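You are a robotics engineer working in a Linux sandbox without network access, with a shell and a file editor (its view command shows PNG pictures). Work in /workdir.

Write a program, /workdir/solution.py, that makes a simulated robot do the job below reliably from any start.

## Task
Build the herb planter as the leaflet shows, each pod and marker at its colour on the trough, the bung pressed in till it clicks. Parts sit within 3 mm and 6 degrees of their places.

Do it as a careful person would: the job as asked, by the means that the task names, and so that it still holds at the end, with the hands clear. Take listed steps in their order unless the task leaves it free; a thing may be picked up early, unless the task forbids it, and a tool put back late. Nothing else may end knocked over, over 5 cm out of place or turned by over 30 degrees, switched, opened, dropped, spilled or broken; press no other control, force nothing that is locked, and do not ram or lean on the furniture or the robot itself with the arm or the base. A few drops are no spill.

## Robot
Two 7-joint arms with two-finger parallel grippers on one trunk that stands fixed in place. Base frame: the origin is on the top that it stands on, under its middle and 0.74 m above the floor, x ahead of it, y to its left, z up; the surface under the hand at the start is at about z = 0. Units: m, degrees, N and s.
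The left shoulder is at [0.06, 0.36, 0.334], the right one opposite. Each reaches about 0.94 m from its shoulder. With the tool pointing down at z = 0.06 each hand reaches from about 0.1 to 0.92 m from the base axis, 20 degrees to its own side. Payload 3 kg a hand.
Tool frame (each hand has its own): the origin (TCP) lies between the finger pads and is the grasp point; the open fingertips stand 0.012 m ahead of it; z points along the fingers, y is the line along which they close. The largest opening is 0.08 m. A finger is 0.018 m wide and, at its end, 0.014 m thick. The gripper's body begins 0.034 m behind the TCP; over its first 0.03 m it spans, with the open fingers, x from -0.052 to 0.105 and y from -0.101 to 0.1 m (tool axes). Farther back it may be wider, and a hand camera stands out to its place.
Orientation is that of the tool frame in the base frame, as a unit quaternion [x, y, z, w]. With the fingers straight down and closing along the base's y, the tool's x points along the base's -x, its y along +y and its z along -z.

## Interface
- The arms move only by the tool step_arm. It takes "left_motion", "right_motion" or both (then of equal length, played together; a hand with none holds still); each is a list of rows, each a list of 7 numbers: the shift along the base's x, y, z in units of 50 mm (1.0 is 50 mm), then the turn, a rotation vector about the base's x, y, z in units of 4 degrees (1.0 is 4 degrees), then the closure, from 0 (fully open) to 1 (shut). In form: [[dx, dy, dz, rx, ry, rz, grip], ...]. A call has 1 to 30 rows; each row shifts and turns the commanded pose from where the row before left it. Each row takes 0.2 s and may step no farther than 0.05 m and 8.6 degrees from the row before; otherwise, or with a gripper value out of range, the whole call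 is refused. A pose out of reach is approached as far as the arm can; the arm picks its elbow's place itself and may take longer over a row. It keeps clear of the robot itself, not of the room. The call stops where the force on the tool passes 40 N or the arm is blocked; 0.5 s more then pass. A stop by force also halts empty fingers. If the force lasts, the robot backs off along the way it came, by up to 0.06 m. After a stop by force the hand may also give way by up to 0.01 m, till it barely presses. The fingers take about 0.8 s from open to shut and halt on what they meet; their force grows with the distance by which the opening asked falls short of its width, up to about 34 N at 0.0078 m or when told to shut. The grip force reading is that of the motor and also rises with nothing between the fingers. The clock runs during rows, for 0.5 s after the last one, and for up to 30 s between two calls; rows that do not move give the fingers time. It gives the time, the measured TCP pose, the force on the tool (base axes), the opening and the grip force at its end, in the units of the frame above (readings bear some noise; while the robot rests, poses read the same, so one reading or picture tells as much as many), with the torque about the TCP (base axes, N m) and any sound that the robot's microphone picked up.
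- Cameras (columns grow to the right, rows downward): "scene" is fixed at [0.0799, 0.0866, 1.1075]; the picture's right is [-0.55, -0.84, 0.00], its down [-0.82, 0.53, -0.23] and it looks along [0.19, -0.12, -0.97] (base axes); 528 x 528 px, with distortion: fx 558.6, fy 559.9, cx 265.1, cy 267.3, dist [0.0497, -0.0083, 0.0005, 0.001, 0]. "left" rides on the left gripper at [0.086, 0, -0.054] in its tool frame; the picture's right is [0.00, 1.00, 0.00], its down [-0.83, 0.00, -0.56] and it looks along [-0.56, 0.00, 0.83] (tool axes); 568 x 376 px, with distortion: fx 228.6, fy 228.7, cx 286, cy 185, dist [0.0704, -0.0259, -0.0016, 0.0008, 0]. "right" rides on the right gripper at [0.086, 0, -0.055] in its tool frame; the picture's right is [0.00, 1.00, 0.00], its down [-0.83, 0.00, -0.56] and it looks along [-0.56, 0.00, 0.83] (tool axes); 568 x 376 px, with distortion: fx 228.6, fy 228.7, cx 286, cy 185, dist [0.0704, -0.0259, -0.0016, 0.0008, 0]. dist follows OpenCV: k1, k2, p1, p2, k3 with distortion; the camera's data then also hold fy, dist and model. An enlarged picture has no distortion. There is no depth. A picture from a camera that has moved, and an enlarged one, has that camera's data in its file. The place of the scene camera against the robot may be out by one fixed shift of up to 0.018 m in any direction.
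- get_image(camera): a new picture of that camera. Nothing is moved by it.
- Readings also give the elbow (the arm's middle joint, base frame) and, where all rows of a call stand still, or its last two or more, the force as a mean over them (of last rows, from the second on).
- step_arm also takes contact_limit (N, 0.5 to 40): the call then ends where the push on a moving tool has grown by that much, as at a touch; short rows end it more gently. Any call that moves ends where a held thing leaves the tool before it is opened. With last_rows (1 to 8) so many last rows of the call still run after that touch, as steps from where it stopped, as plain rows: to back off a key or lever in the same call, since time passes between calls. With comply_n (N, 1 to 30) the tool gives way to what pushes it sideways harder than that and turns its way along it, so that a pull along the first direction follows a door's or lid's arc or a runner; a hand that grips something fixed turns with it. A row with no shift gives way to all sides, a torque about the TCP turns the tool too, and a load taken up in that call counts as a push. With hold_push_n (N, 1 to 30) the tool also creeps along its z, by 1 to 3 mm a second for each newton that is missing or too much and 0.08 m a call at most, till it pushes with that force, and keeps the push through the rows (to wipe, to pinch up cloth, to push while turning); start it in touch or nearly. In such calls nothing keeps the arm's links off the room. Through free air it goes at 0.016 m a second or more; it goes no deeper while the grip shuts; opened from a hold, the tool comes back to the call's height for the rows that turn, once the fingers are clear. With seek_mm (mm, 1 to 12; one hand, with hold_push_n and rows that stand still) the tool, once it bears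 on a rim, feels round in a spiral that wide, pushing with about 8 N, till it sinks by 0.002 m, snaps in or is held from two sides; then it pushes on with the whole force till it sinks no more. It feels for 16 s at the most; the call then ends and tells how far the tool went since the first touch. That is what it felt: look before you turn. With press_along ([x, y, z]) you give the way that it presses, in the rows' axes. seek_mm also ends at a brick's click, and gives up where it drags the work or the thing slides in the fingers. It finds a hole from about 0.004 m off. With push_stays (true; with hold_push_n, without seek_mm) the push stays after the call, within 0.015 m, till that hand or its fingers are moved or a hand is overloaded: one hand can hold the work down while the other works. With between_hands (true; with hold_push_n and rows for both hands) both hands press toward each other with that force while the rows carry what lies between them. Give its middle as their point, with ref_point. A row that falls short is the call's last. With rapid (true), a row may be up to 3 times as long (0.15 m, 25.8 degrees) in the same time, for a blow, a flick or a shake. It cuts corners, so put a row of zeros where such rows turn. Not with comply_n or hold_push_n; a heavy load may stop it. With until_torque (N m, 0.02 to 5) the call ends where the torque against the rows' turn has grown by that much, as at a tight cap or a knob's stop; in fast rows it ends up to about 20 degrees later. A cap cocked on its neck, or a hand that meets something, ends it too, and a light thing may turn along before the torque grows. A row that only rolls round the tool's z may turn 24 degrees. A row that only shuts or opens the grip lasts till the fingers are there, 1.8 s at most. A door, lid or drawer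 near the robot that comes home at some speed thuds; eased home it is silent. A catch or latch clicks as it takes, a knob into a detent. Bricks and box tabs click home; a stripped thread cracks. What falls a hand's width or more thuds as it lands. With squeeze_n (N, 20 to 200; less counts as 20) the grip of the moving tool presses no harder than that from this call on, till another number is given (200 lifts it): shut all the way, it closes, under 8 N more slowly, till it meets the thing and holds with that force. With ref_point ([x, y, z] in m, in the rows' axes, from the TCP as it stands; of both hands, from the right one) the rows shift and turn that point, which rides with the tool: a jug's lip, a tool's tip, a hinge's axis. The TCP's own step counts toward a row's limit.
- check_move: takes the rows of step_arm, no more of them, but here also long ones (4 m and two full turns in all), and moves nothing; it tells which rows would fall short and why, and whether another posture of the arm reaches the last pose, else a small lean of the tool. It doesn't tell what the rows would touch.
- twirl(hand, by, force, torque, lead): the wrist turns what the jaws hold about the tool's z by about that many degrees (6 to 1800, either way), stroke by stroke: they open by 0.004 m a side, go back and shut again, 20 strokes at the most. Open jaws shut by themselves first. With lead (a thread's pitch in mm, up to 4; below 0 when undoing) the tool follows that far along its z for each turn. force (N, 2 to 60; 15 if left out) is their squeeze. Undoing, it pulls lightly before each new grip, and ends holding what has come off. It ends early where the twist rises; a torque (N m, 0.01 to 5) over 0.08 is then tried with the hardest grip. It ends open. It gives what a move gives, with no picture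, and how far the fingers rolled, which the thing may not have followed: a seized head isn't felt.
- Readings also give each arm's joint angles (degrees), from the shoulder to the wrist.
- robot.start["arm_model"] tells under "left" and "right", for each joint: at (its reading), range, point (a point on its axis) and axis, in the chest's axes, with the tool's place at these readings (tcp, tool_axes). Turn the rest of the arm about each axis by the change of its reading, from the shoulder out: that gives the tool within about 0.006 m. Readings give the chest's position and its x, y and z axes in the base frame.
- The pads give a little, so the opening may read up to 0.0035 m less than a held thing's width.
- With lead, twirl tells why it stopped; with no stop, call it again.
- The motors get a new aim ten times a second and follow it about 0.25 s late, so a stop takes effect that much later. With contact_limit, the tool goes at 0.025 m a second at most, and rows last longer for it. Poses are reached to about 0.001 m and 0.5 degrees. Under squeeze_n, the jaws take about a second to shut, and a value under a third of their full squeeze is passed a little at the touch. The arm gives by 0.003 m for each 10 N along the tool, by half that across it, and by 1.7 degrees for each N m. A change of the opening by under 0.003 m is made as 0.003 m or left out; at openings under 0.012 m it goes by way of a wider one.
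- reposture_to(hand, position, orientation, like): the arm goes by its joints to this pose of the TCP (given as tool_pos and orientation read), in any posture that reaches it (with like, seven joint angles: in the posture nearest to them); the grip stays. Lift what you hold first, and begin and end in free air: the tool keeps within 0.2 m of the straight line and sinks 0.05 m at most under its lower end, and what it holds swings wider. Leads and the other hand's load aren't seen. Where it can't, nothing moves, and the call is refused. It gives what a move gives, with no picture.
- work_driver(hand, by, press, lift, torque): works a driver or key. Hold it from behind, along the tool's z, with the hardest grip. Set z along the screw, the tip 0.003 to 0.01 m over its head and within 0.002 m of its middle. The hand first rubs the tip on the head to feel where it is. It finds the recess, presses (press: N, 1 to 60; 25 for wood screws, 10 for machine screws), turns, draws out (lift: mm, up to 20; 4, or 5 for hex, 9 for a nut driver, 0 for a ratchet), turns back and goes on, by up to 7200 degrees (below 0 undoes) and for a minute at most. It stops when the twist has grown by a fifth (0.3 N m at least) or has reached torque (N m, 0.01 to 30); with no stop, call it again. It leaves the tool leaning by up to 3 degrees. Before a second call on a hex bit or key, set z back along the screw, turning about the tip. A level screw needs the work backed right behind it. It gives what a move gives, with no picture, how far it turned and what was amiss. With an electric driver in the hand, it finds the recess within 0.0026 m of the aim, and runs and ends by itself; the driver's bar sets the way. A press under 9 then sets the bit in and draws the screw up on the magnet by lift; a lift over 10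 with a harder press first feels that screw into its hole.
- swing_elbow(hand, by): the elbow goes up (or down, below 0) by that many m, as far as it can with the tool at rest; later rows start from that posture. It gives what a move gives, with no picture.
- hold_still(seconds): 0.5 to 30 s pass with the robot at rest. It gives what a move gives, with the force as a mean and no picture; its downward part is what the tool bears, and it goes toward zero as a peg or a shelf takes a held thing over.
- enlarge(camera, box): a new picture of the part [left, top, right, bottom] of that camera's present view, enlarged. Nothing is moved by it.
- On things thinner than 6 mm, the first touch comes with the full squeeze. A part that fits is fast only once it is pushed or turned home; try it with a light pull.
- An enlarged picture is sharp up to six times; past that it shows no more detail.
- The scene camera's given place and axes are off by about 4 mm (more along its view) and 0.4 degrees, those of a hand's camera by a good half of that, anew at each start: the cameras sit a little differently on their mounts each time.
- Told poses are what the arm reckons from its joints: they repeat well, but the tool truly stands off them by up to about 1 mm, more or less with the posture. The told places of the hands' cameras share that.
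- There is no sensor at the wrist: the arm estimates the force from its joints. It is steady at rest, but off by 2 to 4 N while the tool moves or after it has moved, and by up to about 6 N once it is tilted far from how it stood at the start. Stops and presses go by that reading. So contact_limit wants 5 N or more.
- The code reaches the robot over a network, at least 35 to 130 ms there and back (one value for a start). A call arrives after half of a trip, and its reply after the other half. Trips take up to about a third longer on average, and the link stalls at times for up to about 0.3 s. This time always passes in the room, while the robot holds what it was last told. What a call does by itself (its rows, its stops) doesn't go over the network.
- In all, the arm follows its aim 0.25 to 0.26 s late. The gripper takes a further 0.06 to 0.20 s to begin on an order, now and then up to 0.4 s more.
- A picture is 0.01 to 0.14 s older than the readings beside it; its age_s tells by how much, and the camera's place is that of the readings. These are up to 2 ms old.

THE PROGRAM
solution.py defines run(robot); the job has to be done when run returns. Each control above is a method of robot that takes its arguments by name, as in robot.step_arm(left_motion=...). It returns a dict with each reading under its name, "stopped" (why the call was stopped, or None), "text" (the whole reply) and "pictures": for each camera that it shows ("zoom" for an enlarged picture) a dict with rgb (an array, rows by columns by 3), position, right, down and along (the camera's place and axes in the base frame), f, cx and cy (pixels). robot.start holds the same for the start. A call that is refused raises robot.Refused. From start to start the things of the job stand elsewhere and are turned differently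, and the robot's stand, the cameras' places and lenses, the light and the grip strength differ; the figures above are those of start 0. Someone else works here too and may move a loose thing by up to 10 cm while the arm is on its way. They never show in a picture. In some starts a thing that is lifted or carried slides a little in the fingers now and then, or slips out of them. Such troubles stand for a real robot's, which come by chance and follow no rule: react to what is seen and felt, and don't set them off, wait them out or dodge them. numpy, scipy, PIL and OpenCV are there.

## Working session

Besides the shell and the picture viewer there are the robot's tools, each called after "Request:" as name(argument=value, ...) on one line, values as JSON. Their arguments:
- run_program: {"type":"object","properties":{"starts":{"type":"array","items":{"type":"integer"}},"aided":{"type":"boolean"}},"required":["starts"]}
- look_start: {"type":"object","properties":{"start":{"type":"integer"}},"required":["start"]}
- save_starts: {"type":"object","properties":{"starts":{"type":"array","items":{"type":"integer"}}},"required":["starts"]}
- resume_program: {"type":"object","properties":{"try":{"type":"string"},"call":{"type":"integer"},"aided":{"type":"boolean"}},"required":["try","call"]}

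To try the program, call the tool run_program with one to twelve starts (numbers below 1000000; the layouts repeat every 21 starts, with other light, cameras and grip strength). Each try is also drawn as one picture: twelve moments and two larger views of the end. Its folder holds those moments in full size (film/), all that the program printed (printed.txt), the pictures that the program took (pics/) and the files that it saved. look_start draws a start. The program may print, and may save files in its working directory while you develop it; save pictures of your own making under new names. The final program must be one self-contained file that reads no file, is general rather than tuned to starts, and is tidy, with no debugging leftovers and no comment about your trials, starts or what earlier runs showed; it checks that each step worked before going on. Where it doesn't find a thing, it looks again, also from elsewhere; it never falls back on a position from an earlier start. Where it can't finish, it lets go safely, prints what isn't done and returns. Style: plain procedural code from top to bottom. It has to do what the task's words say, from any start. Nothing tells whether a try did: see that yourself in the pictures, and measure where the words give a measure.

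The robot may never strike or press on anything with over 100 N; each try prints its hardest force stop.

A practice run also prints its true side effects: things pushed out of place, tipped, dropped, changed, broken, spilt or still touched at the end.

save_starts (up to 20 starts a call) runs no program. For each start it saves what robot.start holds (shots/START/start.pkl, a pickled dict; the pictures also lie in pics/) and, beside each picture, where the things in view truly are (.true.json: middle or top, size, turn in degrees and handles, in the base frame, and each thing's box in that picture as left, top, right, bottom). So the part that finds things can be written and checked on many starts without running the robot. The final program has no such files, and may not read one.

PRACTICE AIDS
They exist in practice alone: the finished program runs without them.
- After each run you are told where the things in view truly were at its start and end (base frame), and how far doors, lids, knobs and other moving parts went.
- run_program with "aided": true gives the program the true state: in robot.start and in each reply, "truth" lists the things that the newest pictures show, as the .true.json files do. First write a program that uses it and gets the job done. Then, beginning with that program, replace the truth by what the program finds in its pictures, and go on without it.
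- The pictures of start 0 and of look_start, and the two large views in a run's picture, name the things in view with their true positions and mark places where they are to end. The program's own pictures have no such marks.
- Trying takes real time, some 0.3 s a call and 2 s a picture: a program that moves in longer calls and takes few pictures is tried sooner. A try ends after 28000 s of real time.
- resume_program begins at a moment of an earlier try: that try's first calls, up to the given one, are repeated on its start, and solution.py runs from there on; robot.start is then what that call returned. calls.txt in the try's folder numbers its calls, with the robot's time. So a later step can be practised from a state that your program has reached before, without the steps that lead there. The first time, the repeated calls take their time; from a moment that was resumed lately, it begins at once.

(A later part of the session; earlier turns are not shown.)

```bash
cd /workdir && cat src/65_find.py src/75_survey.py; cat dev/tail.py
```

```text
# ---------------------------------------------------------------- finding things

SURE, LIKELY = 0.4, 0.27
CELL = 3.0
AREA = np.array([[40.0, -720], [680, 500]])


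def telling_colours(kind):
    """The colour that gives a part away, then its others that show well."""
    faint = ('mark',) if kind == 'bar' else ('mark', 'clear', 'glass', 'white')
    return list(dict.fromkeys(colour for colour, _ in PIECES[kind] if colour not in faint))


def colour_volume(views, colours, height):
    """For each cell of the space over the table, the share of the views that show one of these colours there."""
    size = tuple(int(n) for n in (AREA[1] - AREA[0]) / CELL)
    levels = np.arange(0, height + 2 * CELL, 2 * CELL)
    sums = np.zeros((len(levels), size[1], size[0], 2), np.float32)
    for view in views:
        like = np.max([colour_map(view, colour) for colour in colours], 0)
        layers = np.dstack([like, np.ones_like(like)]).astype(np.float32)
        lens = np.array([[view['f'], 0, view['centre'][0]], [0, view['f'], view['centre'][1]], [0, 0, 1]])
        mapping = lens @ inverse(camera_of(view))[:3]
        x, y = np.meshgrid(np.arange(size[0], dtype=np.float32), np.arange(size[1], dtype=np.float32))
        for level, z in enumerate(levels):
            plane = mapping @ np.array([[CELL, 0, AREA[0, 0]], [0, CELL, AREA[0, 1]], [0, 0, z], [0, 0, 1]])
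            ahead = np.float32(plane[2, 0]) * x + np.float32(plane[2, 1]) * y + np.float32(plane[2, 2]) > 60
            warped = cv2.warpPerspective(layers, plane, size, flags=cv2.INTER_LINEAR | cv2.WARP_INVERSE_MAP)
            sums[level] += warped * ahead[..., None]
    return sums[..., 0] / (sums[..., 1] + 0.3)


def volume_at(volume, points):
    cells = np.rint((points - [*AREA[0], 0]) / [CELL, CELL, 2 * CELL]).astype(int)
    x, y, z = (np.clip(cells[..., k], 0, volume.shape[2 - k] - 1) for k in range(3))
    return volume[z, y, x]


@lru_cache(None)
def probes_of(kind):
    """Points inside the telling piece of a part, inside the whole of it, and just outside it."""
    colours = telling_colours(kind)
    low, high = corners_of(kind)[[0, -1]]
    cloud = np.random.default_rng(2).uniform(low - 8, high + 8, (30000, 3))
    depth = [distance([solid for colour, solid in PIECES[kind] if colour in some], cloud)
             for some in (colours[:1], colours)]
    openings = [(shape, at, size + [0, 0, 20]) for colour, (shape, at, size) in PIECES[kind] if colour == 'mark']
    if kind == 'plate':
        depth = [np.maximum(d, -distance(openings, cloud)) for d in depth]
    inner = [cloud[d < 0.3 * d.min()][:30] for d in depth]
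    return inner[0], inner[1], cloud[(depth[1] > 4) & (depth[1] < 7)][:50]


def seeds_in(volume, height):
    """Places on the table over which a volume is strongest at a height, where no known thing accounts for that."""
    level = volume[min(int(round(height / (2 * CELL))), len(volume) - 1)]
    cells = np.argwhere(level > 0.2)
    if not len(cells):
        return np.zeros((0, 3))
    seeds = np.pad(cells[:, ::-1] * CELL + AREA[0], ((0, 0), (0, 1)))
    shares = level[tuple(cells.T)] * (distance(BODY + things_around(), seeds + height * UP, 5) > 0)
    return seeds[shares > max(0.2, 0.4 * shares.max())]


def varied(kind, found, anchor, count):
    """The best of some guesses, none twice and with a share for each tilt. One that cuts into a thing counts less."""
    clouds = carry(np.array([pose for _, _, pose in found]), surface_of(kind, 11.0))
    free = distance(things_around() + leaflet_solids(), clouds, 5).min(1) > -5
    chosen = []
    for k in np.argsort(np.where(free, -1, -0.5) * [score for score, _, _ in found]):
        score, tilt, pose = found[k]
        alike = [np.linalg.norm(carry(at, anchor) - carry(pose, anchor)) for _, other, at in chosen if other == tilt]
        if score > 0.08 and min(alike, default=np.inf) > 25 and (len(chosen) < count or len(alike) < count / 2):
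            chosen.append(found[k])
    return chosen


def guesses(views, kind, floors, count):
    """Resting poses of a kind of part that the colours in the views speak for, best first."""
    colours = telling_colours(kind)
    height = max(floors) + min(span_of(kind), 170 if is_round(kind) else 72)
    telling = colour_volume(views, colours[:1], height)
    whole = telling if len(colours) == 1 else colour_volume(views, colours, height)
    key, inner, outer = probes_of(kind)
    anchor = key[np.argmin(np.linalg.norm(key - key.mean(0), axis=1))]
    found = []
    for floor in floors:
        for tilt in RESTS[family(kind)]:
            upright = is_round(kind) and tilt in (0, 180)
            yaws = [0] if upright else np.arange(0, 360, min(20, 800 / span_of(kind)))
            rest = resting(kind, tilt, 0, [0, 0, floor])
            seeds = seeds_in(telling, carry(rest, anchor)[2])
            seeds = seeds[::1 + len(seeds) // (6000 if upright else 1200)]
            for yaw in yaws if len(seeds) else []:
                pose = frame(axes=rot(2, yaw)) @ rest
                pose[:2, 3] -= carry(pose, anchor)[:2]
                around = carry(pose, outer)
                around = around[around[:, 2] > floor - 5]
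                shares = [volume_at(volume, seeds[:, None] + points).mean(1) for volume, points in
                          ((telling, carry(pose, key)), (whole, carry(pose, inner)), (whole, around))]
                scores = (shares[0] + shares[1]) / 2 - 0.7 * shares[2]
                for _ in range(count):
                    best = scores.argmax()
                    found.append((scores[best], tilt, shifted(pose, seeds[best])))
                    scores[np.linalg.norm(seeds - seeds[best], axis=1) < 25] = -1
    return varied(kind, found, anchor, count) if found else []


def levelled(kind, pose):
    """The same pose of a part; a round one is spun so that its x axis lies level."""
    if not is_round(kind):
        return pose
    across = np.cross(UP, pose[:3, 2]) + [1e-4, 0, 0]
    across = unit(across - (across @ pose[:3, 2]) * pose[:3, 2])
    return frame(pose[:3, 3], np.array([across, np.cross(pose[:3, 2], across), pose[:3, 2]]).T)


def spun_like(kind, pose, like):
    """The same pose of a part; a round one is spun so that it differs least from another pose."""
    return frame(pose[:3, 3], tip_onto(like[:3, 2], pose[:3, 2]) @ like[:3, :3]) if is_round(kind) else pose


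def colour_share(views, part, pose):
    """How much of what some views should show of a part in this pose has its colours."""
    points, hiders, shares = carry(pose, np.vstack(probes_of(part['kind'])[:2])), solids_around(part), []
    for view in views:
        colours, shown = samples_at(view, points[None])
        shown[0] &= ~hidden(hiders + hand_solids(view['tool'], view['opening']), camera_of(view)[:3, 3], points)
        shares.extend(np.max([likeness(view, colour, colours) for colour in telling_colours(part['kind'])], 0)[shown])
    return np.mean(shares) if shares else 0


def rated(views, part, guess, spreads=([6, 6, 2, 5, 5, 8], [2, 2, 2, 5, 5, 4])):
    """Fits a part from a guess. Gives a score for the match, which falls if the pose is impossible, and the pose."""
    score, pose, seen = fit(views, part['kind'], guess, spreads, solids_around(part), slack=0.5)
    gap = support_gap(part, pose)
    return score * seen / (seen + 25) / (1 + max(0, gap - 2) / 12 + max(0, -gap - 2) / 5), pose


def grounded(views, part, score, pose):
    """Prefers a pose in which a part rests on its floor, and square if it nearly is, as far as the pictures allow.
    One that lies is not let sink in, since the fingers must get under its middle."""
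    tilt = 180 * round(tilt_of(pose) / 180)
    lying = abs(tilt_of(pose) - tilt) > 9
    if lying:
        rest, spread = shifted(pose, -UP * np.clip(support_gap(part, pose), -6, 6)), [3, 3, 0.3, 2, 2, 2]
    else:
        middle = middle_of(part['kind'])
        axes = tip_onto(pose[:3, 2], UP * np.cos(np.radians(tilt))) @ pose[:3, :3]
        rest = frame(carry(pose, middle) - axes @ middle, axes)
        lowest = carry(rest, corners_of(part['kind']))[:, 2].min()
        floor = min([0, MAT_TOP, lowest + 3], key=lambda height: abs(height - lowest))
        rest, spread = shifted(rest, UP * (floor - lowest) * (floor in (0, MAT_TOP))), [1.5, 1.5, 1.2, 0.2, 0.2, 2]
    rest_score, rest = rated(views, part, rest, [spread])
    if rest_score > 0.88 * score:
        score, pose = max(score, rest_score), rest
    return score, shifted(pose, UP * lying * np.clip(-support_gap(part, pose), 0, 1.5))


def best_of(entries):
    return max(entries, key=lambda entry: entry[0])


def best_rest(views, part, pose, floors):
    """Tries all the ways in which a part can rest about where a pose has it; gives the best score and pose."""
    kind = part['kind']
    lowest = carry(pose, surface_of(kind))[:, 2].min()
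    spot = [*carry(pose, middle_of(kind))[:2], max([height for height in floors if height < lowest + 5] or [0])]
    rests = [resting(kind, tilt, yaw, spot) for tilt in RESTS[family(kind)] + [22]
             for yaw in ([0] if is_round(kind) and tilt % 180 == 0 else range(0, 360, 45))]
    best = best_of([rated(views, part, rest) for rest in rests + [pose]])
    return best_of([best, rated(views, part, best[1])])


def credible(views, part, score, pose):
    """Whether a find matches well, or fairly well and has the right colours."""
    return score > SURE + 0.05 or (score > LIKELY and colour_share(views, part, pose) > 0.4)


def ruled_out(kind, pose):
    return any(kind == other and np.linalg.norm(carry(pose, middle_of(kind)) - middle) < 15
               for other, middle in now['ruled out'])


def locate(views, parts, floors):
    """Looks in some views for lost parts of one kind, and notes the poses of those that it finds."""
    kind, parts = parts[0]['kind'], list(parts)
    count = 2 + 4 * len(parts) + len(now['ruled out'])
    tried = [rated(views, parts[0], guess) for _, _, guess in guesses(views, kind, floors, count)]
    homes = [now['mat'] @ frame(place) for place in HOLDER_PLACES.get(family(kind), [])]
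    for home in homes + [seat_pose(part['bound for']) for part in parts if part['bound for']]:
        score, pose = rated(views, parts[0], home, [[1, 1, 0.5, 0.3, 0.3, 0.5]])
        tried.append((1.3 * score * (support_gap(parts[0], pose) > -2.5), pose))
    tried = [(score, pose) for score, pose in tried if not ruled_out(kind, pose)]
    for _ in range(len(parts) + 2):
        if not tried or not parts:
            break
        score, pose = best_of(tried)
        middle = carry(pose, middle_of(kind))
        if score < SURE or (kind == 'bung' and score < 0.7):
            score, pose = best_of([(score, pose), best_rest(views, parts[0], pose, floors)])
        score, pose = grounded(views, parts[0], score, pose)
        body = placed(pose, solids_of(kind))
        tried = [(rating, at) for rating, at in tried if distance(body, carry(at, surface_of(kind)), 5).min() > -3
                 and np.linalg.norm(carry(at, middle_of(kind)) - middle) > 12]
        if credible(views, parts[0], score, pose) and not ruled_out(kind, pose):
            parts.pop(0)['pose'] = levelled(kind, pose)


def trough_in(views):
    """The best score and pose for the trough, from its colour and then its edges."""
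    top = colour_volume(views, ['trough'], TOP)[int(TOP / (2 * CELL))]
    cells = CELL * np.stack(np.broadcast_arrays(*np.meshgrid(np.arange(-60, 61), np.arange(-60, 61)), 0), -1)
    matches, fits, spreads = [], [], [[14, 9, 1, 0.2, 0.2, 3], [4, 4, 1, 0.2, 0.2, 1]]
    for yaw in range(0, 180, 3):
        inside = (np.abs(cells @ rot(2, yaw)) <= corners_of('trough')[-1]).all(-1)
        _, match, _, cell = cv2.minMaxLoc(cv2.filter2D(top, -1, np.float32(inside), borderType=cv2.BORDER_CONSTANT))
        matches.append((match, frame([*(AREA[0] + CELL * np.array(cell)), 0], rot(2, yaw))))
    for half_turn in (0, 180):
        for slide in (0, -25, 25, -50, 50):
            pose = best_of(matches)[1] @ frame([slide, 0, 0], rot(2, half_turn))
            riders = [solid for part in now['parts'] if part['seat']
                      for solid in placed(pose @ inverse(now['trough']) @ part['pose'], solids_of(part['kind']))]
            score, pose, seen = fit(views, 'trough', pose, spreads, riders, slack=1.5)
            fits.append((score * min(1, seen / 80), pose))
    return best_of(fits)


def find_trough(views):
    """The trough's pose, allowing for a light that is warmer or cooler than assumed; None if it is not in the views."""
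    score, pose = best_of([trough_in([dict(view, tinge=warmth * WARMER) for view in views])
                           for warmth in (-1, 0, 1, 2)])
    return pose if score > SURE else None


def samples_at(view, points):
    """A view's colours at a grid of points, and which of the points it shows."""
    pixels = project(view, points)
    return cv2.remap(view['smooth'], np.float32(pixels), None, cv2.INTER_LINEAR), in_picture(view, pixels)


def find_leaflet(views):
    """A solid round the leaflet, which leans back behind the mat: in its plane the views agree on its print."""
    sheet = np.stack(np.broadcast_arrays(np.arange(-140.0, 140, 2), 0, np.arange(70.0, 200, 2)[:, None]), -1)
    best = (-np.inf, None)
    for back in range(160, 230, 3):
        for yaw in np.arange(-7.5, 8, 1.5):
            pose = now['mat'] @ frame([0, back, 0], rot(2, yaw) @ rot(0, -30))
            prints = []
            for view in views:
                colours, shown = samples_at(view, carry(pose, sheet))
                if shown.mean() > 0.15:
                    light = np.log(colours.mean(2) + 8)
                    detail = cv2.GaussianBlur(light, (0, 0), 1.2) - cv2.GaussianBlur(light, (0, 0), 5)
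                    prints.append(np.clip(detail, -0.1, 0.1) * cv2.erode(np.uint8(shown), np.ones((13, 13))))
            best = best_of([best, ((np.sum(prints, 0) ** 2).sum() - np.sum(np.square(prints)), pose)])
    return placed(best[1], [box([-245, -3, 0], [320, 60, 325])])[0]


def read_labels(views):
    """The colours of the three labels on the trough's front, from its left; None if they are not all seen."""
    patch = np.stack(np.broadcast_arrays(np.arange(-21.0, 22, 3), -53.5, np.array([[25.0], [28.0]])), -1)
    votes, solids = np.zeros((3, len(HERBS))), solids_around()
    for view in views:
        eye = camera_of(view)[:3, 3]
        if angle(eye - now['trough'][:3, 3], -now['trough'][:3, 1]) > 70:
            continue
        for k in range(3):
            points = carry(now['trough'], patch + [(k - 1) * PITCH, 0, 0])
            colours, shown = samples_at(view, points)
            shown &= ~hidden(solids, eye, points.reshape(-1, 3)).reshape(shown.shape)
            votes[k] += [(likeness(view, herb, 2 * colours) * shown).sum() for herb in HERBS]
    order = votes.argmax(1)
    return [HERBS[k] for k in order] if len(set(order)) == 3 and votes.max(1).min() > 4 else None
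# ---------------------------------------------------------------- looking round

# The hand, the point that it looks at (in the mat's frame), and the bearing, slant and distance of its view.
VIEWPOINTS = [('left', (0, 20, 40), 0, 42, 340), ('left', (-60, 0, 40), -90, 12, 400),
              ('left', (-200, -30, 40), 180, 15, 390), ('right', (250, 0, 40), 0, 25, 400),
              ('right', (290, 0, 40), 70, 8, 420), ('right', (40, 0, 40), 100, 30, 380),
              ('right', (230, -20, 40), 180, 15, 400)]
MORE_VIEWPOINTS = [('right', (0, -50, 30), 15, 45, 300), ('right', (150, -170, 0), -150, 10, 340),
                   ('left', (-280, 0, 30), 20, 25, 360), ('left', (-120, -160, 0), 160, 10, 340),
                   ('right', (400, 30, 0), -40, 20, 380), ('left', (0, 110, 30), -90, 0, 330)]

# The heights at which a fallen part is sought: in the trough, wedged beside it, on it and on the plate.
LEDGES = (SEAT_HEIGHTS['post'][0], 31, 45, 58, TOP, SEAT_HEIGHTS['dome'][0])
SEARCH_ORDER = ['plate', 'bar', 'post', 'float', 'tube', 'pod', 'marker', 'bung', 'dome', 'basket']


def views_from(hand, target, bearing, slant, reach):
    return wide_views(hand) if aim_camera(hand, np.array(target, float), bearing, slant, reach) else []


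def views_over_mat(hand, target, *sight):
    return views_from(hand, carry(now['mat'], target), *sight)


def locate_lost(views, floors):
    kinds = dict.fromkeys(part['kind'] for part in lost_parts())
    for kind in sorted(kinds, key=lambda kind: SEARCH_ORDER.index(family(kind))):
        locate(views, [part for part in lost_parts() if part['kind'] == kind], floors)


def sight_trough(hands):
    """Looks down from high up, with one hand after the other, until the trough is seen; gives the views and it."""
    views = []
    for hand, (target, bearing) in zip(hands, (((330, -90, 30), 0), ((330, 60, 30), -60), ((330, -240, 30), 60))):
        views += views_from(hand, target, bearing, 5, 470)
        trough = find_trough(views) if views else None
        if trough is not None:
            return views, trough
    return views, None


def survey():
    """Finds the trough, the leaflet and the parts, and gives the order of the herbs' labels; None if that fails."""
    now.update({'trough': None, 'fixtures': UNSEEN, 'ruled out': [], 'camera fix': dict.fromkeys(HANDS, np.eye(4)),
                'colour cast': dict.fromkeys(HANDS, np.zeros(2))})
    for part in now['parts']:
        part['pose'] = None
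    views, trough = sight_trough(('left', 'left', 'right'))
    if trough is None:
        return None
    now['mat'] = trough
    for viewpoint in VIEWPOINTS:
        views += views_over_mat(*viewpoint)
    balance_colours(views, trough)
    now['mat'] = now['trough'] = calibrate(views, trough)
    balance_colours(views, now['trough'])
    fixtures = placed(now['mat'], GROUND + HOLDERS) + [find_leaflet(views)]
    for viewpoint in MORE_VIEWPOINTS + [None]:
        now['fixtures'] = fixtures
        locate_lost(views, (0, MAT_TOP))
        herbs = read_labels(views)
        if viewpoint is None or (herbs and not lost_parts()):
            return herbs
        now['fixtures'] = fixtures + UNSEEN[:2]
        views += views_over_mat(*viewpoint)


def regain_trough(hand):
    """Finds the trough anew after it has been moved."""
    _, trough = sight_trough([hand] * 3)
    if trough is None:
        raise Setback('the trough is nowhere to be seen')
    set_trough(trough @ frame(axes=rot(2, 180 * (trough[:3, 0] @ now['trough'][:3, 0] < 0))))


def hands_for(spot):
    """The hands, the one on the side of a spot first."""
    return HANDS if spot[1] > now['mat'][1, 3] else HANDS[::-1]


def examine(part):
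    """Looks closely at a part that has been seen from afar; if it is not there after all, that place is ruled out."""
    middle = box_of(part).mean(0)
    views = list(islice(views_round(part, hands_for(middle)), 2))
    if not views:
        return True
    score, pose = grounded(views, part, *best_rest(views, part, part['pose'], (0, MAT_TOP) + LEDGES))
    if credible(views, part, score, pose):
        part['pose'] = levelled(part['kind'], pose)
        return True
    now['ruled out'].append((part['kind'], middle))
    part['pose'] = None
    return False


def find_lost(views, floors):
    """Looks in some views for the lost parts and examines what it finds, a few times over if that proves wrong."""
    for _ in range(3):
        lost = lost_parts()
        locate_lost(views, floors)
        if all([examine(part) for part in lost if part['pose'] is not None]):
            return


def search(part):
    """Looks for a lost part: round the place where it was last seen, then everywhere."""
    last = part['last pose']
    spot = carry(now['mat'], [0, 0, 0]) if last is None else carry(last, middle_of(part['kind']))
    spot[2] = 30
    near, far = hands_for(spot)
    inward = -90 if near == 'left' else 90
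    sights = [(near, spot, inward, 5, 340), (near, spot, 0, 25, 340), (near, spot, 180, 15, 340),
              (far, spot, -inward, 15, 380)]
    sights += [(hand, carry(now['mat'], target), *sight) for hand, target, *sight in VIEWPOINTS + MORE_VIEWPOINTS]
    views, now['ruled out'] = [], []
    part['searches'] += 1
    for count, sight in enumerate(sights, 1):
        views += views_from(*sight)
        for floors in ((0, MAT_TOP), LEDGES) if count in (2, 4, 8, 11, len(sights)) and views else ():
            find_lost(views, floors)
            if part['pose'] is not None:
                return True
    return False


# ======== development logging
import pickle as _pk, time as _tm, traceback as _tb
np.set_printoptions(precision=2,suppress=True,linewidth=190)
import builtins as _bi
_DBG=open('debug.txt','w')
def print(*a,**k):
    _bi.print(*a,file=_DBG,flush=True)
    if str(a[0]).startswith(('Not done','The planter','Traceback','The trough')): _bi.print(*a)
_LOG={'views':[],'fits':[],'events':[]}
_LOUD=[False]; _KEYS=set()
def _t(): return '[%4d %3d]'%(now['readings'].get('t',0),len(_LOG['views']))
def _pv(p): return np.concatenate([p[:3,3],[tilt_of(p),heading(p[:3,0])]])
def _d(a,b): return np.concatenate([(inverse(a)@b)[:3,3],Rotation.from_matrix((inverse(a)@b)[:3,:3]).as_rotvec(degrees=True)])
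def _state(): return {k:_pk.loads(_pk.dumps(now.get(k))) for k in ('parts','mat','trough','fixtures','camera fix','colour cast','ruled out')}
def _wrap(name,before=None,after=None):
    f=globals()[name]
    def g(*a,**k):
        c=before(*a,**k) if before else None
        r=f(*a,**k)
        if after: after(r,c,*a,**k)
        return r
    globals()[name]=g
def _photo(v,c,*a):
    v['id']=len(_LOG['views']); _LOG['views'].append({k:x for k,x in v.items() if k not in('rgb','smooth')})
_wrap('photograph',after=_photo)
def _note(r,c,reply):
    s={k:v for k,v in reply.items() if k not in _KEYS and not k.startswith('stopped in')} if _KEYS and 'left_tool_pos' in reply else None
    if not _KEYS: _KEYS.update(reply); _KEYS.update(['stopped','text','pictures','truth','stops so far']+[h+x for h in HANDS for x in ('_mean force'," joints allow a turn about the tool's z of")])
    if reply.get('stopped') or s: print(_t(),'     stopped:',str(reply.get('stopped')).replace('the force on the tool changed by as much as was asked','touch').split('; the commanded')[0][:160],s or '')
    if 'text' in reply: _LOG['events'].append((len(_LOG['views']),reply['text'],reply.get('truth')))
_wrap('note',after=_note)
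def _ev(tag,part,views,**k): _LOG['fits'].append(dict(tag=tag,kind=part['kind'],pose=part['pose'],idx=[p is part for p in now['parts']].index(True),views=[v['id'] for v in views],state=_state(),**k))
def _survey(r,c):
    if now['trough'] is None: return print('survey failed')
    print(_t(),'survey',r,_pv(now['trough']),now['colour cast'],{h:_d(np.eye(4),now['camera fix'][h]) for h in HANDS})
    print('   ',' | '.join('%s %s'%(p['kind'],'LOST' if p['pose'] is None else '%.2f'%p['score']+(' t%d'%tilt_of(p['pose']) if tilt_of(p['pose'])>2 else '')) for p in now['parts'])); _LOG['world']=_state()
_wrap('survey',after=_survey)
_wrap('plan_step',before=lambda s,p:_tm.process_time(),after=lambda r,c,s,p:print(_t(),'== %s: %s cost %.0f lean %.0f yaw %.0f at %s %s (%.0fs)'%(r['part']['kind'],r['hand'],r['cost'],angle(r['tool'][:3,2],-UP),heading(r['tool'][:3,0]),_pv(r['part']['pose']).round(),'' if r['goal']['step'] else 'STAGE',_tm.process_time()-c) if r else '== NO PLAN'))
def _cred(r,c,views,part,score,pose):
    if r: part['score']=score
_wrap('credible',after=_cred)
_wrap('search',before=lambda p:print(_t(),'search',p['kind'],p['last pose'] is not None and p['last pose'][:3,3]),after=lambda r,c,p:print(_t(),'  found',r and (_pv(p['pose']),'%.2f'%p['score'])))
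def _stood(r,c,views,part,score,pose):
    if _LOUD[0]: print(_t(),'   refit %.2f (was %.2f)'%(r[0],part['score']),(r[1]-part['pose'])[:3,3],'tilt %.1f free %.2f/%.1f'%(tilt_of(r[1]),score,tilt_of(pose))); _ev('refit',dict.__call__(part) if 0 else part,views,result=r)
_wrap('grounded',after=_stood)
_r0=refit
def refit(*a):
    _LOUD[0]=True
    try: return _r0(*a)
    finally: _LOUD[0]=False
_wrap('take',after=lambda r,c,plan:print(_t(),'   held %.1f'%plan['part']['width'],_d(inverse(plan['hold']['tool']),plan['part']['in hand'])))
def _lih(r,c,h,views):
    p=now['held'][h]; k=p['kind']; b=np.array([[0,0,0.],[0,0,corners_of(k)[-1,2]]]); d=carry(p['in hand'],b)-carry(c,b)
    print(_t(),'   in hand %.2f bottom %s top %s turn %s'%(_F[-7],d[0],d[1],turn_between(c,p['in hand'])),'SLID' if any(_O[-2:]) else ''); _ev('hand',p,views,prior=c,hand=h)
_wrap('look_in_hand',before=lambda h,v:now['held'][h]['in hand'],after=_lih)
_wrap('track_trough',before=lambda v,p:now['trough'],after=lambda r,c,v,p:(print(_t(),'   trough %.2f'%_S[0],_d(c,now['trough'])[[0,1,2,5]]),_ev('trough',p,v,result=(0,now['trough']),prior=c)))
def _sink(r,c,h,b):
    p=now['held'][h]; print(_t(),'   sink left %.1f'%r,'F',reading(h,'contact_force'),'off',tool_of(h)[:2,3]-b[:2],'at',carry(inverse(now['trough']),(tool_of(h)@p['in hand'])[:3,3]) if p else '','open %.1f'%opening_of(h))
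_wrap('sink',before=lambda h,b:tool_of(h),after=_sink)
def _play(r,c,h,rows,**o):
    if 'hold_push_n' in o or o.get('contact_limit',0)>20: print(_t(),'   push moved',(tool_of(h)-c)[:3,3],'F',reading(h,'contact_force'))
_wrap('play',before=lambda h,*a,**o:tool_of(h),after=_play)
_S=[0]
_F=[]; _O=[0]
_wrap('fit',after=lambda r,c,*a,**k:(_S.__setitem__(0,r[0]),_F.append(r[0])))
_wrap('outdoes',after=lambda r,c,*a:_O.append(r))
_wrap('examine',before=lambda p:(_pv(p['pose']),p['score']),after=lambda r,c,p:print(_t(),'  examine',p['kind'],c[0].round(),'%.2f'%c[1],'->',r and (_pv(p['pose']).round(),'%.2f'%p['score'])))
_wrap('seated_pose',after=lambda r,c,v,p:(print(_t(),'   confirm %.2f'%r[0],_d(p['pose'],r[1]),'' if sits_at(p['seat'],r[1]) else 'OFF'),_ev('confirm',p,v,result=r)))
_wrap('set_down',before=lambda h:print(_t(),'set down'))
_wrap('regain_trough',before=lambda h:print(_t(),'regain'),after=lambda r,c,h:print(_t(),'  trough now',_pv(now['trough'])))
_run=run
def run(robot):
    try: _run(robot)
    except Exception: _tb.print_exc(); print(_tb.format_exc())
    finally:
        _LOG['end']=_state(); _pk.dump(_LOG,open('log.pkl','wb')); print('cpu %.0f'%_tm.process_time())

_wrap('glide',after=lambda r,c,h,t:print(_t(),'   glide',t[-1][:3,3]))
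_wrap('reposture',after=lambda r,c,h,q:(not r or np.abs(q-joints_of(h)).max()>20) and print(_t(),'   reposture',r,q.round(),joints_of(h).round()))
def _save(step):
    s={k:v for k,v in now.items() if k not in('robot','lens')}; s['readings']={k:v for k,v in now['readings'].items() if k not in('pictures','truth','text')}
    s['lens']={h:dict(now['lens'][h],rgb=now['lens'][h]['rgb'].shape) for h in HANDS}
    _LOG.setdefault('saves',[]).append((step,_pk.dumps(s),dict(SEAT_HEIGHTS)))
_wrap('try_step',before=_save)
def _marg(r,c,h,ends,sc):
    low=[(round(float(m)),s[0][1][:3,3].round().tolist()) for m,s in r['margins'] if m<8]
    if low or r['own margin']<0: print(_t(),'   margins',low,'own %.0f'%r['own margin'])
_wrap('with_margins',after=_marg)
_wrap('joint_route',after=lambda r,c,h,a,b,s:r is None and print(_t(),'   NO ROUTE',h,a.round(),b.round()))
_wrap('doubt',before=lambda f:print(_t(),'LOOK OVER',f,(tool_of('left')@MOUNT['left'])[:3,3]))
```

```bash
cd /workdir && ls runs/062_start177 | head; cat runs/062_start177/printed.txt; sed -n 95,140p runs/062_start177/calls.txt | cut -c1-260
```

```text
calls.txt
film
film.png
pics
printed.txt
solution.py
Setback: the basket has to be taken another way.
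Setback: the basket has turned in the fingers.
The planter is built.
95 186.4 s enlarge
96 186.5 s enlarge
97 193.7 s step_arm
98 195.4 s step_arm
99 197.0 s step_arm
100 197.0 s enlarge
101 221.1 s step_arm
102 224.0 s reposture_to
103 225.9 s reposture_to
104 227.8 s reposture_to
105 230.6 s reposture_to
106 233.0 s reposture_to
107 233.8 s step_arm
108 233.8 s enlarge
109 238.6 s step_arm
110 238.7 s enlarge
111 241.7 s step_arm
112 244.2 s step_arm
113 247.4 s step_arm
114 250.2 s reposture_to
115 251.7 s reposture_to
116 252.8 s reposture_to
117 255.7 s step_arm
118 257.8 s reposture_to
119 259.7 s reposture_to
120 260.5 s step_arm
121 260.5 s enlarge
122 266.4 s step_arm
123 266.4 s enlarge
124 268.3 s step_arm
125 268.3 s enlarge
126 271.6 s step_arm
127 273.5 s step_arm
128 275.7 s step_arm
129 278.4 s step_arm
130 279.5 s reposture_to
131 282.6 s reposture_to
132 283.3 s step_arm
133 283.4 s enlarge
134 288.1 s step_arm
135 288.1 s enlarge
136 290.5 s step_arm
137 292.9 s step_arm
138 294.6 s reposture_to
139 295.3 s step_arm
140 295.4 s enlarge
```

```bash
cd /workdir && cat src/25_scene.py src/20_parts.py src/50_cam.py
```

```text
# ---------------------------------------------------------------- what stands where

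# What is known at the moment: the robot's last readings, the hands' state and the things' poses.
now = {}

# The robot's own fixed parts, the table, and the space below, beyond and above that travelling arms stay out of.
BODY = ([box([-160, -35, 90], [82, 35, 150]), drum(52, 0, 100), box([-400, -35, 100], [30, 35, 450]),
         box([-400, -50, 450], [-40, 50, 1100])]
        + [solid for y in (-360, 360) for solid in (drum(78, 0, 145, 60, y), box([-100, y - 92, 0], [76, y + 92, 14]))])
TABLE = box([-400, -1200, -100], [1000, 1200, 0])
FENCE = [box([100, -700, 0], [700, 500, 76]), box([790, -1200, 0], [1300, 1200, 1500]),
         box([-400, -1200, 920], [1300, 1200, 1500])]

# Room left for the kit and the leaflet until they have been seen. The leaflet is always the last of the fixtures.
UNSEEN = [box([140, -600, 0], [520, 400, 110]), box([320, 80, 0], [460, 400, 185]),
          box([520, -450, 0], [800, 300, 200]), box([570, -450, 0], [800, 300, 320])]


class Setback(Exception):
    """Something did not go as planned, and the step has to be tried afresh."""


def things_around(part=None):
    """The trough and the parts whose places are known, but for one, as solids."""
    solids = [] if now['trough'] is None else placed(now['trough'], TROUGH_WALLS)
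    for other in now['parts']:
        if other is not part and other['pose'] is not None:
            solids += placed(other['pose'], solids_of(other['kind']))
    return solids


def leaflet_solids():
    return now['fixtures'][-1:]


def solids_around(part=None):
    return [TABLE] + BODY + now['fixtures'] + things_around(part)


def lost_parts():
    return [part for part in now['parts'] if part['pose'] is None]


def parts_at(step):
    return [part for part in now['parts'] if part['seat'] is step]


def doubt(families):
    """Has the seated parts of some families checked again."""
    for part in now['parts']:
        part['checked'] &= family(part['kind']) not in families


def haunts():
    """The columns of space in which the lost parts were last seen."""
    clouds = [carry(part['last pose'], corners_of(part['kind'])) for part in lost_parts()
              if part['last pose'] is not None]
    return [box([*(cloud.min(0)[:2] - 5), 0], np.minimum(cloud.max(0) + 5, [1e4, 1e4, 190])) for cloud in clouds]


def box_of(part):
    return carry(part['pose'], corners_of(part['kind']))


def lose(part, why):
    part.update({'last pose': part['pose'], 'pose': None, 'seat': None, 'searches': 0})
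    raise Setback('the %s %s' % (part['kind'], why))


def support_gap(part, pose):
    """How far a part in this pose floats over what could bear it; negative where it sinks in. In the opening that
    it was bound for, it can be at any height, unless another one sits there by now."""
    if part['bound for'] and all(other is part for other in parts_at(part['bound for'])):
        x, y, z = (pose - seat_pose(part['bound for']))[:3, 3]
        if np.hypot(x, y) < 10 and -4 < z < depth_of(part['kind']) and tilt_of(pose) < 30:
            return 0
    bearers = [TABLE] + BODY + placed(now['mat'], GROUND) + leaflet_solids() + things_around(part)
    cores = [at[:3, 3] for _, at, _ in solids_of(part['kind'])]
    return distance(bearers, carry(pose, np.vstack([surface_of(part['kind']), cores])), 30).min()


def settled(part):
    """The pose in which a part that has been let go comes to rest."""
    kind, pose = part['kind'], part['pose']
    tilt = nearest_rest(kind, tilt_of(pose))
    axes = tip_onto(pose[:3, 2], rot(2, heading(pose[:3, 2])) @ rot(1, tilt) @ UP) @ pose[:3, :3]
    rest = frame(carry(pose, middle_of(kind)) - axes @ middle_of(kind), axes)
    return shifted(rest, -UP * support_gap(part, rest))


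def seat_pose(step):
    return now['trough'] @ frame([*step['place'], SEAT_HEIGHTS[family(step['kind'])][0]])


def sits_at(step, pose):
    """Whether a part in this pose has both of its ends at a step's seat, as nearly as the cameras can tell."""
    kind, on_seat = step['kind'], inverse(seat_pose(step)) @ pose
    ends = np.outer([0, 1], [0, 0, corners_of(kind)[-1, 2]]) if is_round(kind) else corners_of(kind)
    misses = [np.linalg.norm(carry(on_seat, ends @ rot(2, half_turn)) - ends, axis=1) for half_turn in (0, 180)]
    return tilt_of(on_seat) < 5 and any(miss.mean() < 3.5 and miss.max() < 6 for miss in misses)


def load_balls(kind, in_hand):
    points = carry(in_hand, surface_of(kind, 11.0))
    return np.hstack([points, np.full((len(points), 1), 2.0)])


def set_trough(pose):
    """Notes the trough's pose; the parts that sit on it go along."""
    for part in now['parts']:
        if part['seat'] is not None:
            part['pose'] = pose @ inverse(now['trough']) @ part['pose']
    now['trough'] = pose
# ---------------------------------------------------------------- the kit

HERBS = ('green', 'purple', 'yellow')
TOP = 72.0
MAT_TOP = 10.0
PITCH = 66.0
POST_PLACES = [(148, 8), (-148, 8)]


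def slab(length, width, bottom, top, x=0, y=0):
    return box([x - length / 2, y - width / 2, bottom], [x + length / 2, y + width / 2, top])


def hole(radius, height, x=0, y=0):
    return 'mark', drum(radius, height - 0.02, height + 0.02, x, y)


# Each kind of part as coloured pieces, standing upright on its own origin. A mark is drawn on a face.
PIECES = {
    'trough': [('trough', slab(330, 105, TOP - 0.1, TOP)), ('mark', slab(200.7, 58.7, TOP, TOP + 0.02, 0, 8)),
               hole(7.18, TOP, -148, 8), hole(7.18, TOP, 148, 8),
               hole(10.9, TOP, -121, -30), hole(10.07, TOP, 121, -30),
               *[('mark', slab(12.5, 4.5, TOP, TOP + 0.02, k * PITCH, -39)) for k in (-1, 0, 1)]],
    'plate': [('cream', slab(199.8, 57.6, 0, 15))] + [hole(21.4, z, k * PITCH) for k in (-1, 0, 1) for z in (0, 15)],
    'basket': [('black', drum(25.9, 47, 55)), ('black', drum(16.95, 0, 47, top_radius=21)), hole(19.45, 55)],
    'dome': [('cream', drum(8, 39, 51.6)), ('cream', drum(8, 51.6, 53, top_radius=6.5)), ('clear', drum(29.5, 0, 34)),
             ('clear', drum(29.5, 34, 39, top_radius=24))],
    'bung': [('orange', drum(13.75, 8, 19.6)), ('orange', drum(13.75, 19.6, 20.6, top_radius=12.75)),
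             ('orange', drum(10.6, 1.5, 8)), ('orange', drum(9.1, 0, 1.5, top_radius=10.6))],
    'tube': [('teal', drum(7.2, 0, 84)), ('glass', drum(9.8, 0.3, 83.7))],
    'float': [('red', drum(6.3, 80.2, 100)), ('red', drum(4.1, 78, 80.2, top_radius=6.3)), ('red', drum(2.4, 22, 78)),
              ('white', drum(6.7, 1, 22)), ('white', drum(5.7, 0, 1, top_radius=6.7))],
    'post': [('wood', drum(7, 2, 158)), ('wood', drum(5.5, 0, 2, top_radius=7)), ('wood', drum(4, 158, 168.5)),
             ('wood', drum(4, 168.5, 170, top_radius=2.7))],
    'bar': [('white', slab(330, 32, 0, 13)), ('mark', slab(240, 8, 13.4, 13.42)),
            *[hole(4.57, z, x) for x in (-148, 148) for z in (0, 13)]],
}
for herb in HERBS:
    PIECES[herb + ' pod'] = [(herb, drum(17.4, 54, 62)), (herb, drum(17.4, 62, 63, top_radius=16.3)),
                             ('brown', drum(17.38, 43, 54)), ('brown', drum(13.6, 1, 43, top_radius=17.38)),
                             ('brown', drum(12.5, 0, 1, top_radius=13.6))]
    PIECES[herb + ' marker'] = [(herb, slab(33.8, 3.5, 16.25, 45.8)), (herb, slab(12, 3.5, 0.2, 16.25))]


def solids_of(kind):
    return [solid for colour, solid in PIECES[kind] if colour != 'mark']


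@lru_cache(None)
def corners_of(kind):
    """The corners of the box that just holds a part."""
    halves = [(at[:3, 3], size if shape == 'box' else np.array([size[:2].max(), size[:2].max(), size[2]]))
              for shape, at, size in solids_of(kind)]
    ends = np.min([middle - half for middle, half in halves], 0), np.max([middle + half for middle, half in halves], 0)
    return np.array([[ends[i][0], ends[j][1], ends[k][2]] for i in (0, 1) for j in (0, 1) for k in (0, 1)])


def middle_of(kind):
    return corners_of(kind).mean(0)


def span_of(kind):
    return np.ptp(corners_of(kind), axis=0).max()


# The mat, the stands of the lamp bar, the holders and what stands in them, in the frame of the trough as it is found.
GROUND = [box([-400, -141, -5], [385, 158, MAT_TOP])] + [slab(14, 24, 10, 48, u, 117.3) for u in (-125, 125)]
HOLDERS = [drum(13, 10, 28, -290, 72), drum(13, 10, 28, -355, 72),
           drum(12, 10, 28, -355, -28), drum(15, 10, 28, -355, -93),
           *[slab(42, 14, 10, 27, -290, v) for v in (2, -53, -108)],
           *[drum(22, 10, 19, -225, v) for v in (-92.5, -17.5, 57.5)]]
HOLDER_PLACES = {'post': [(-290, 72, 10), (-355, 72, 10)], 'float': [(-355, -28, 10)], 'tube': [(-355, -93, 10)],
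                 'marker': [(-290, v, 11) for v in (2, -53, -108)], 'bar': [(0, 117.3, 49)]}
TROUGH_WALLS = [box([-165, -52.5, 0], [165, -21.4, TOP]), box([-165, 37.4, 0], [165, 52.5, TOP]), slab(330, 105, 0, 18),
                box([-165, -52.5, 0], [-100.4, 52.5, TOP]), box([100.4, -52.5, 0], [165, 52.5, TOP])]

# Where each kind belongs on the trough (the height of its bottom) and the height of the rim that it has to pass.
SEAT_HEIGHTS = {'plate': (66, TOP), 'basket': (35, 81), 'pod': (39, 90), 'dome': (81, 102), 'marker': (56, TOP),
                'bung': (64, TOP), 'tube': (18, TOP), 'float': (18, 102), 'post': (18, TOP), 'bar': (176, 188)}

# The parts that stand out of the finished trough, where they can be knocked off.
STANDING = ('dome', 'marker', 'float', 'post')

# The tilts at which each kind can come to rest.
RESTS = {'plate': [0, 90], 'basket': [0, 80, 180], 'pod': [0, 84, 180], 'dome': [0, 90, 139], 'marker': [0, 90],
         'bung': [0, 61, 90, 180], 'tube': [0, 90], 'float': [0, 90], 'post': [0, 90], 'bar': [0, 90, 180]}


def family(kind):
    return kind.split()[-1]


def nearest_rest(kind, tilt):
    return min(RESTS[family(kind)], key=lambda rest: abs(rest - tilt))


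def depth_of(kind):
    """How far a part goes down from the rim to its seat."""
    bottom, rim = SEAT_HEIGHTS[family(kind)]
    return rim - bottom


def is_round(kind):
    return solids_of(kind)[0][0] == 'drum'


@lru_cache(None)
def surface_of(kind, spacing=5.0):
    """Points all over a part's surface."""
    clouds = []
    for shape, at, size in solids_of(kind):
        steps = [np.linspace(-1, 1, int(2 * half / spacing) + 2) for half in size]
        if shape == 'box':
            cloud = np.stack(np.meshgrid(*steps), -1).reshape(-1, 3)
            cloud = cloud[np.abs(cloud).max(1) == 1] * size
        else:
            around = np.linspace(0, 2 * np.pi, 4 * int(1.5 * size[0] / spacing + 2), endpoint=False)
            rings = [(np.interp(z, [-1, 1], size[:2]), z * size[2]) for z in steps[2]]
            rings += [(share * size[k], z * size[2]) for k, z in enumerate((-1, 1)) for share in (0.3, 0.65)]
            cloud = np.array([(r * np.cos(a), r * np.sin(a), z) for r, z in rings for a in around])
        clouds.append(carry(at, cloud))
    return np.vstack(clouds)


def tilt_of(pose):
    return angle(pose[..., :3, 2], UP)


def resting(kind, tilt, yaw, spot):
    """A part's pose with its middle over a spot and its lowest point at the spot's height."""
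    axes = rot(2, yaw) @ rot(0, tilt)
    place = np.array(spot, float) - axes @ middle_of(kind)
    place[2] = spot[2] - (surface_of(kind) @ axes[2]).min()
    return frame(place, axes)
# ---------------------------------------------------------------- taking pictures

MOUNT = {hand: frame([85.65, 0, height], rot(2, 90) @ rot(0, -34.2))
         for hand, height in (('left', -54.6), ('right', -53.7))}


def camera_of(view):
    return view['told'] @ now['camera fix'][view['hand']]


def project(view, points, camera=None):
    local = carry(inverse(camera_of(view) if camera is None else camera), points)
    return view['centre'] + view['f'] * local[..., :2] / np.maximum(local[..., 2:], 1e-3)


def in_picture(view, pixels, border=2):
    return ((pixels > border) & (pixels < np.array(view['rgb'].shape[1::-1]) - 1 - border)).all(-1)


def make_view(hand, picture, opening):
    axes = Rotation.from_matrix(np.array([picture['right'], picture['down'], picture['along']]).T).as_matrix()
    told = frame(1000 * np.array(picture['position']), axes)
    return {'hand': hand, 'told': told, 'tool': told @ inverse(MOUNT[hand]), 'opening': opening, 'f': picture['f'],
            'centre': np.array([picture['cx'], picture['cy']]), 'rgb': np.asarray(picture['rgb']),
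            'smooth': cv2.GaussianBlur(np.float32(picture['rgb']), (0, 0), 0.7)}


def photograph(hand, window):
    """An enlarged picture of a window (left, top, right, bottom) of a hand's camera."""
    picture = now['robot'].enlarge(camera=hand, box=[float(v) for v in window])['pictures']['zoom']
    view = make_view(hand, picture, opening_of(hand))
    now['seen tool'][hand] = view['tool']
    now['tool offset'][hand] = view['tool'][:3, 3] - 1000 * reading(hand, 'tool_pos')
    return view


def close_up(hand, points, spare=8):
    """A picture that just takes in these points, with some mm to spare."""
    lens = now['lens'][hand]
    size = np.array(lens['rgb'].shape[1::-1], float)
    local = carry(inverse(tool_of(hand) @ MOUNT[hand] @ now['camera fix'][hand]), points)
    flat = np.clip(local[:, :2] / np.maximum(local[:, 2:], 10), -1.3, 1.3)
    square = (flat ** 2).sum(1, keepdims=True)
    swell = 1 + lens['dist'][0] * square + lens['dist'][1] * square ** 2
    pixels = [lens['cx'], lens['cy']] + lens['f'] * flat * swell
    low, high = np.clip(pixels.min(0), 0, size), np.clip(pixels.max(0), 0, size)
    extent = high - low + 2 * spare * lens['f'] / max(np.median(local[:, 2]), 60)
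    half = size / 2 * np.clip((extent / size).max(), 1 / 6, 1)
    middle = np.clip((low + high) / 2, half, size - half)
    return photograph(hand, np.concatenate([np.maximum(middle - half, 0), np.minimum(middle + half, size)]))


def wide_views(hand):
    """Two pictures that cover all that a hand's camera sees beyond its fingers."""
    height, width = now['lens'][hand]['rgb'].shape[:2]
    return [photograph(hand, [left, 0, left + width * 2 // 3, height * 2 // 3]) for left in (0, width - width * 2 // 3)]


def aim_camera(hand, target, bearing, slant, reach, leeway=25):
    """Brings a hand's camera to look at a point: toward a bearing, slanting from the vertical, from a distance."""
    poses, costs = [], []
    for swerve in np.arange(-leeway, leeway + 1, 12.5 if leeway < 60 else 20):
        for lean, back in ((0, 0), (-10, 0), (10, 0), (0, 50), (-10, 50), (20, 50)):
            sight = rot(2, bearing + swerve) @ rot(1, -slant - lean) @ -UP
            axes = rot(2, bearing + swerve) @ rot(1, 21 - slant - lean) @ DOWN
            poses.append(frame(target - (reach + back) * sight - axes @ MOUNT[hand][:3, 3], axes))
            costs.append(3 * abs(swerve) / leeway + abs(lean) / 5 + back / 20)
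    joints = best_posture(hand, poses, costs)
    if joints is None or not travel(hand, joints):
        return False
    play(hand, [np.zeros(6)])
    return True


def views_round(part, hands):
    """Close pictures of a part, each from another side; first from where least of it is hidden."""
    middle, reach, solids = box_of(part).mean(0), 130 + span_of(part['kind']), solids_around(part)
    points = carry(part['pose'], surface_of(part['kind'])[::11])
    sights = [(hidden(solids, middle + reach * rot(2, bearing) @ rot(1, -slant) @ UP, points).mean()
               + abs(bearing) / 900 + abs(slant - 32) / 200, bearing, slant)
              for bearing in range(-135, 181, 45) for slant in (12, 32)]
    taken = []
    for _, bearing, slant in sorted(sights):
        if all(abs(wrapped(bearing - other)) > 60 for other in taken):
            hand = next((hand for hand in hands if aim_camera(hand, middle, bearing, slant, reach)), None)
            if hand:
                taken.append(bearing)
                yield close_up(hand, box_of(part), 25)
```

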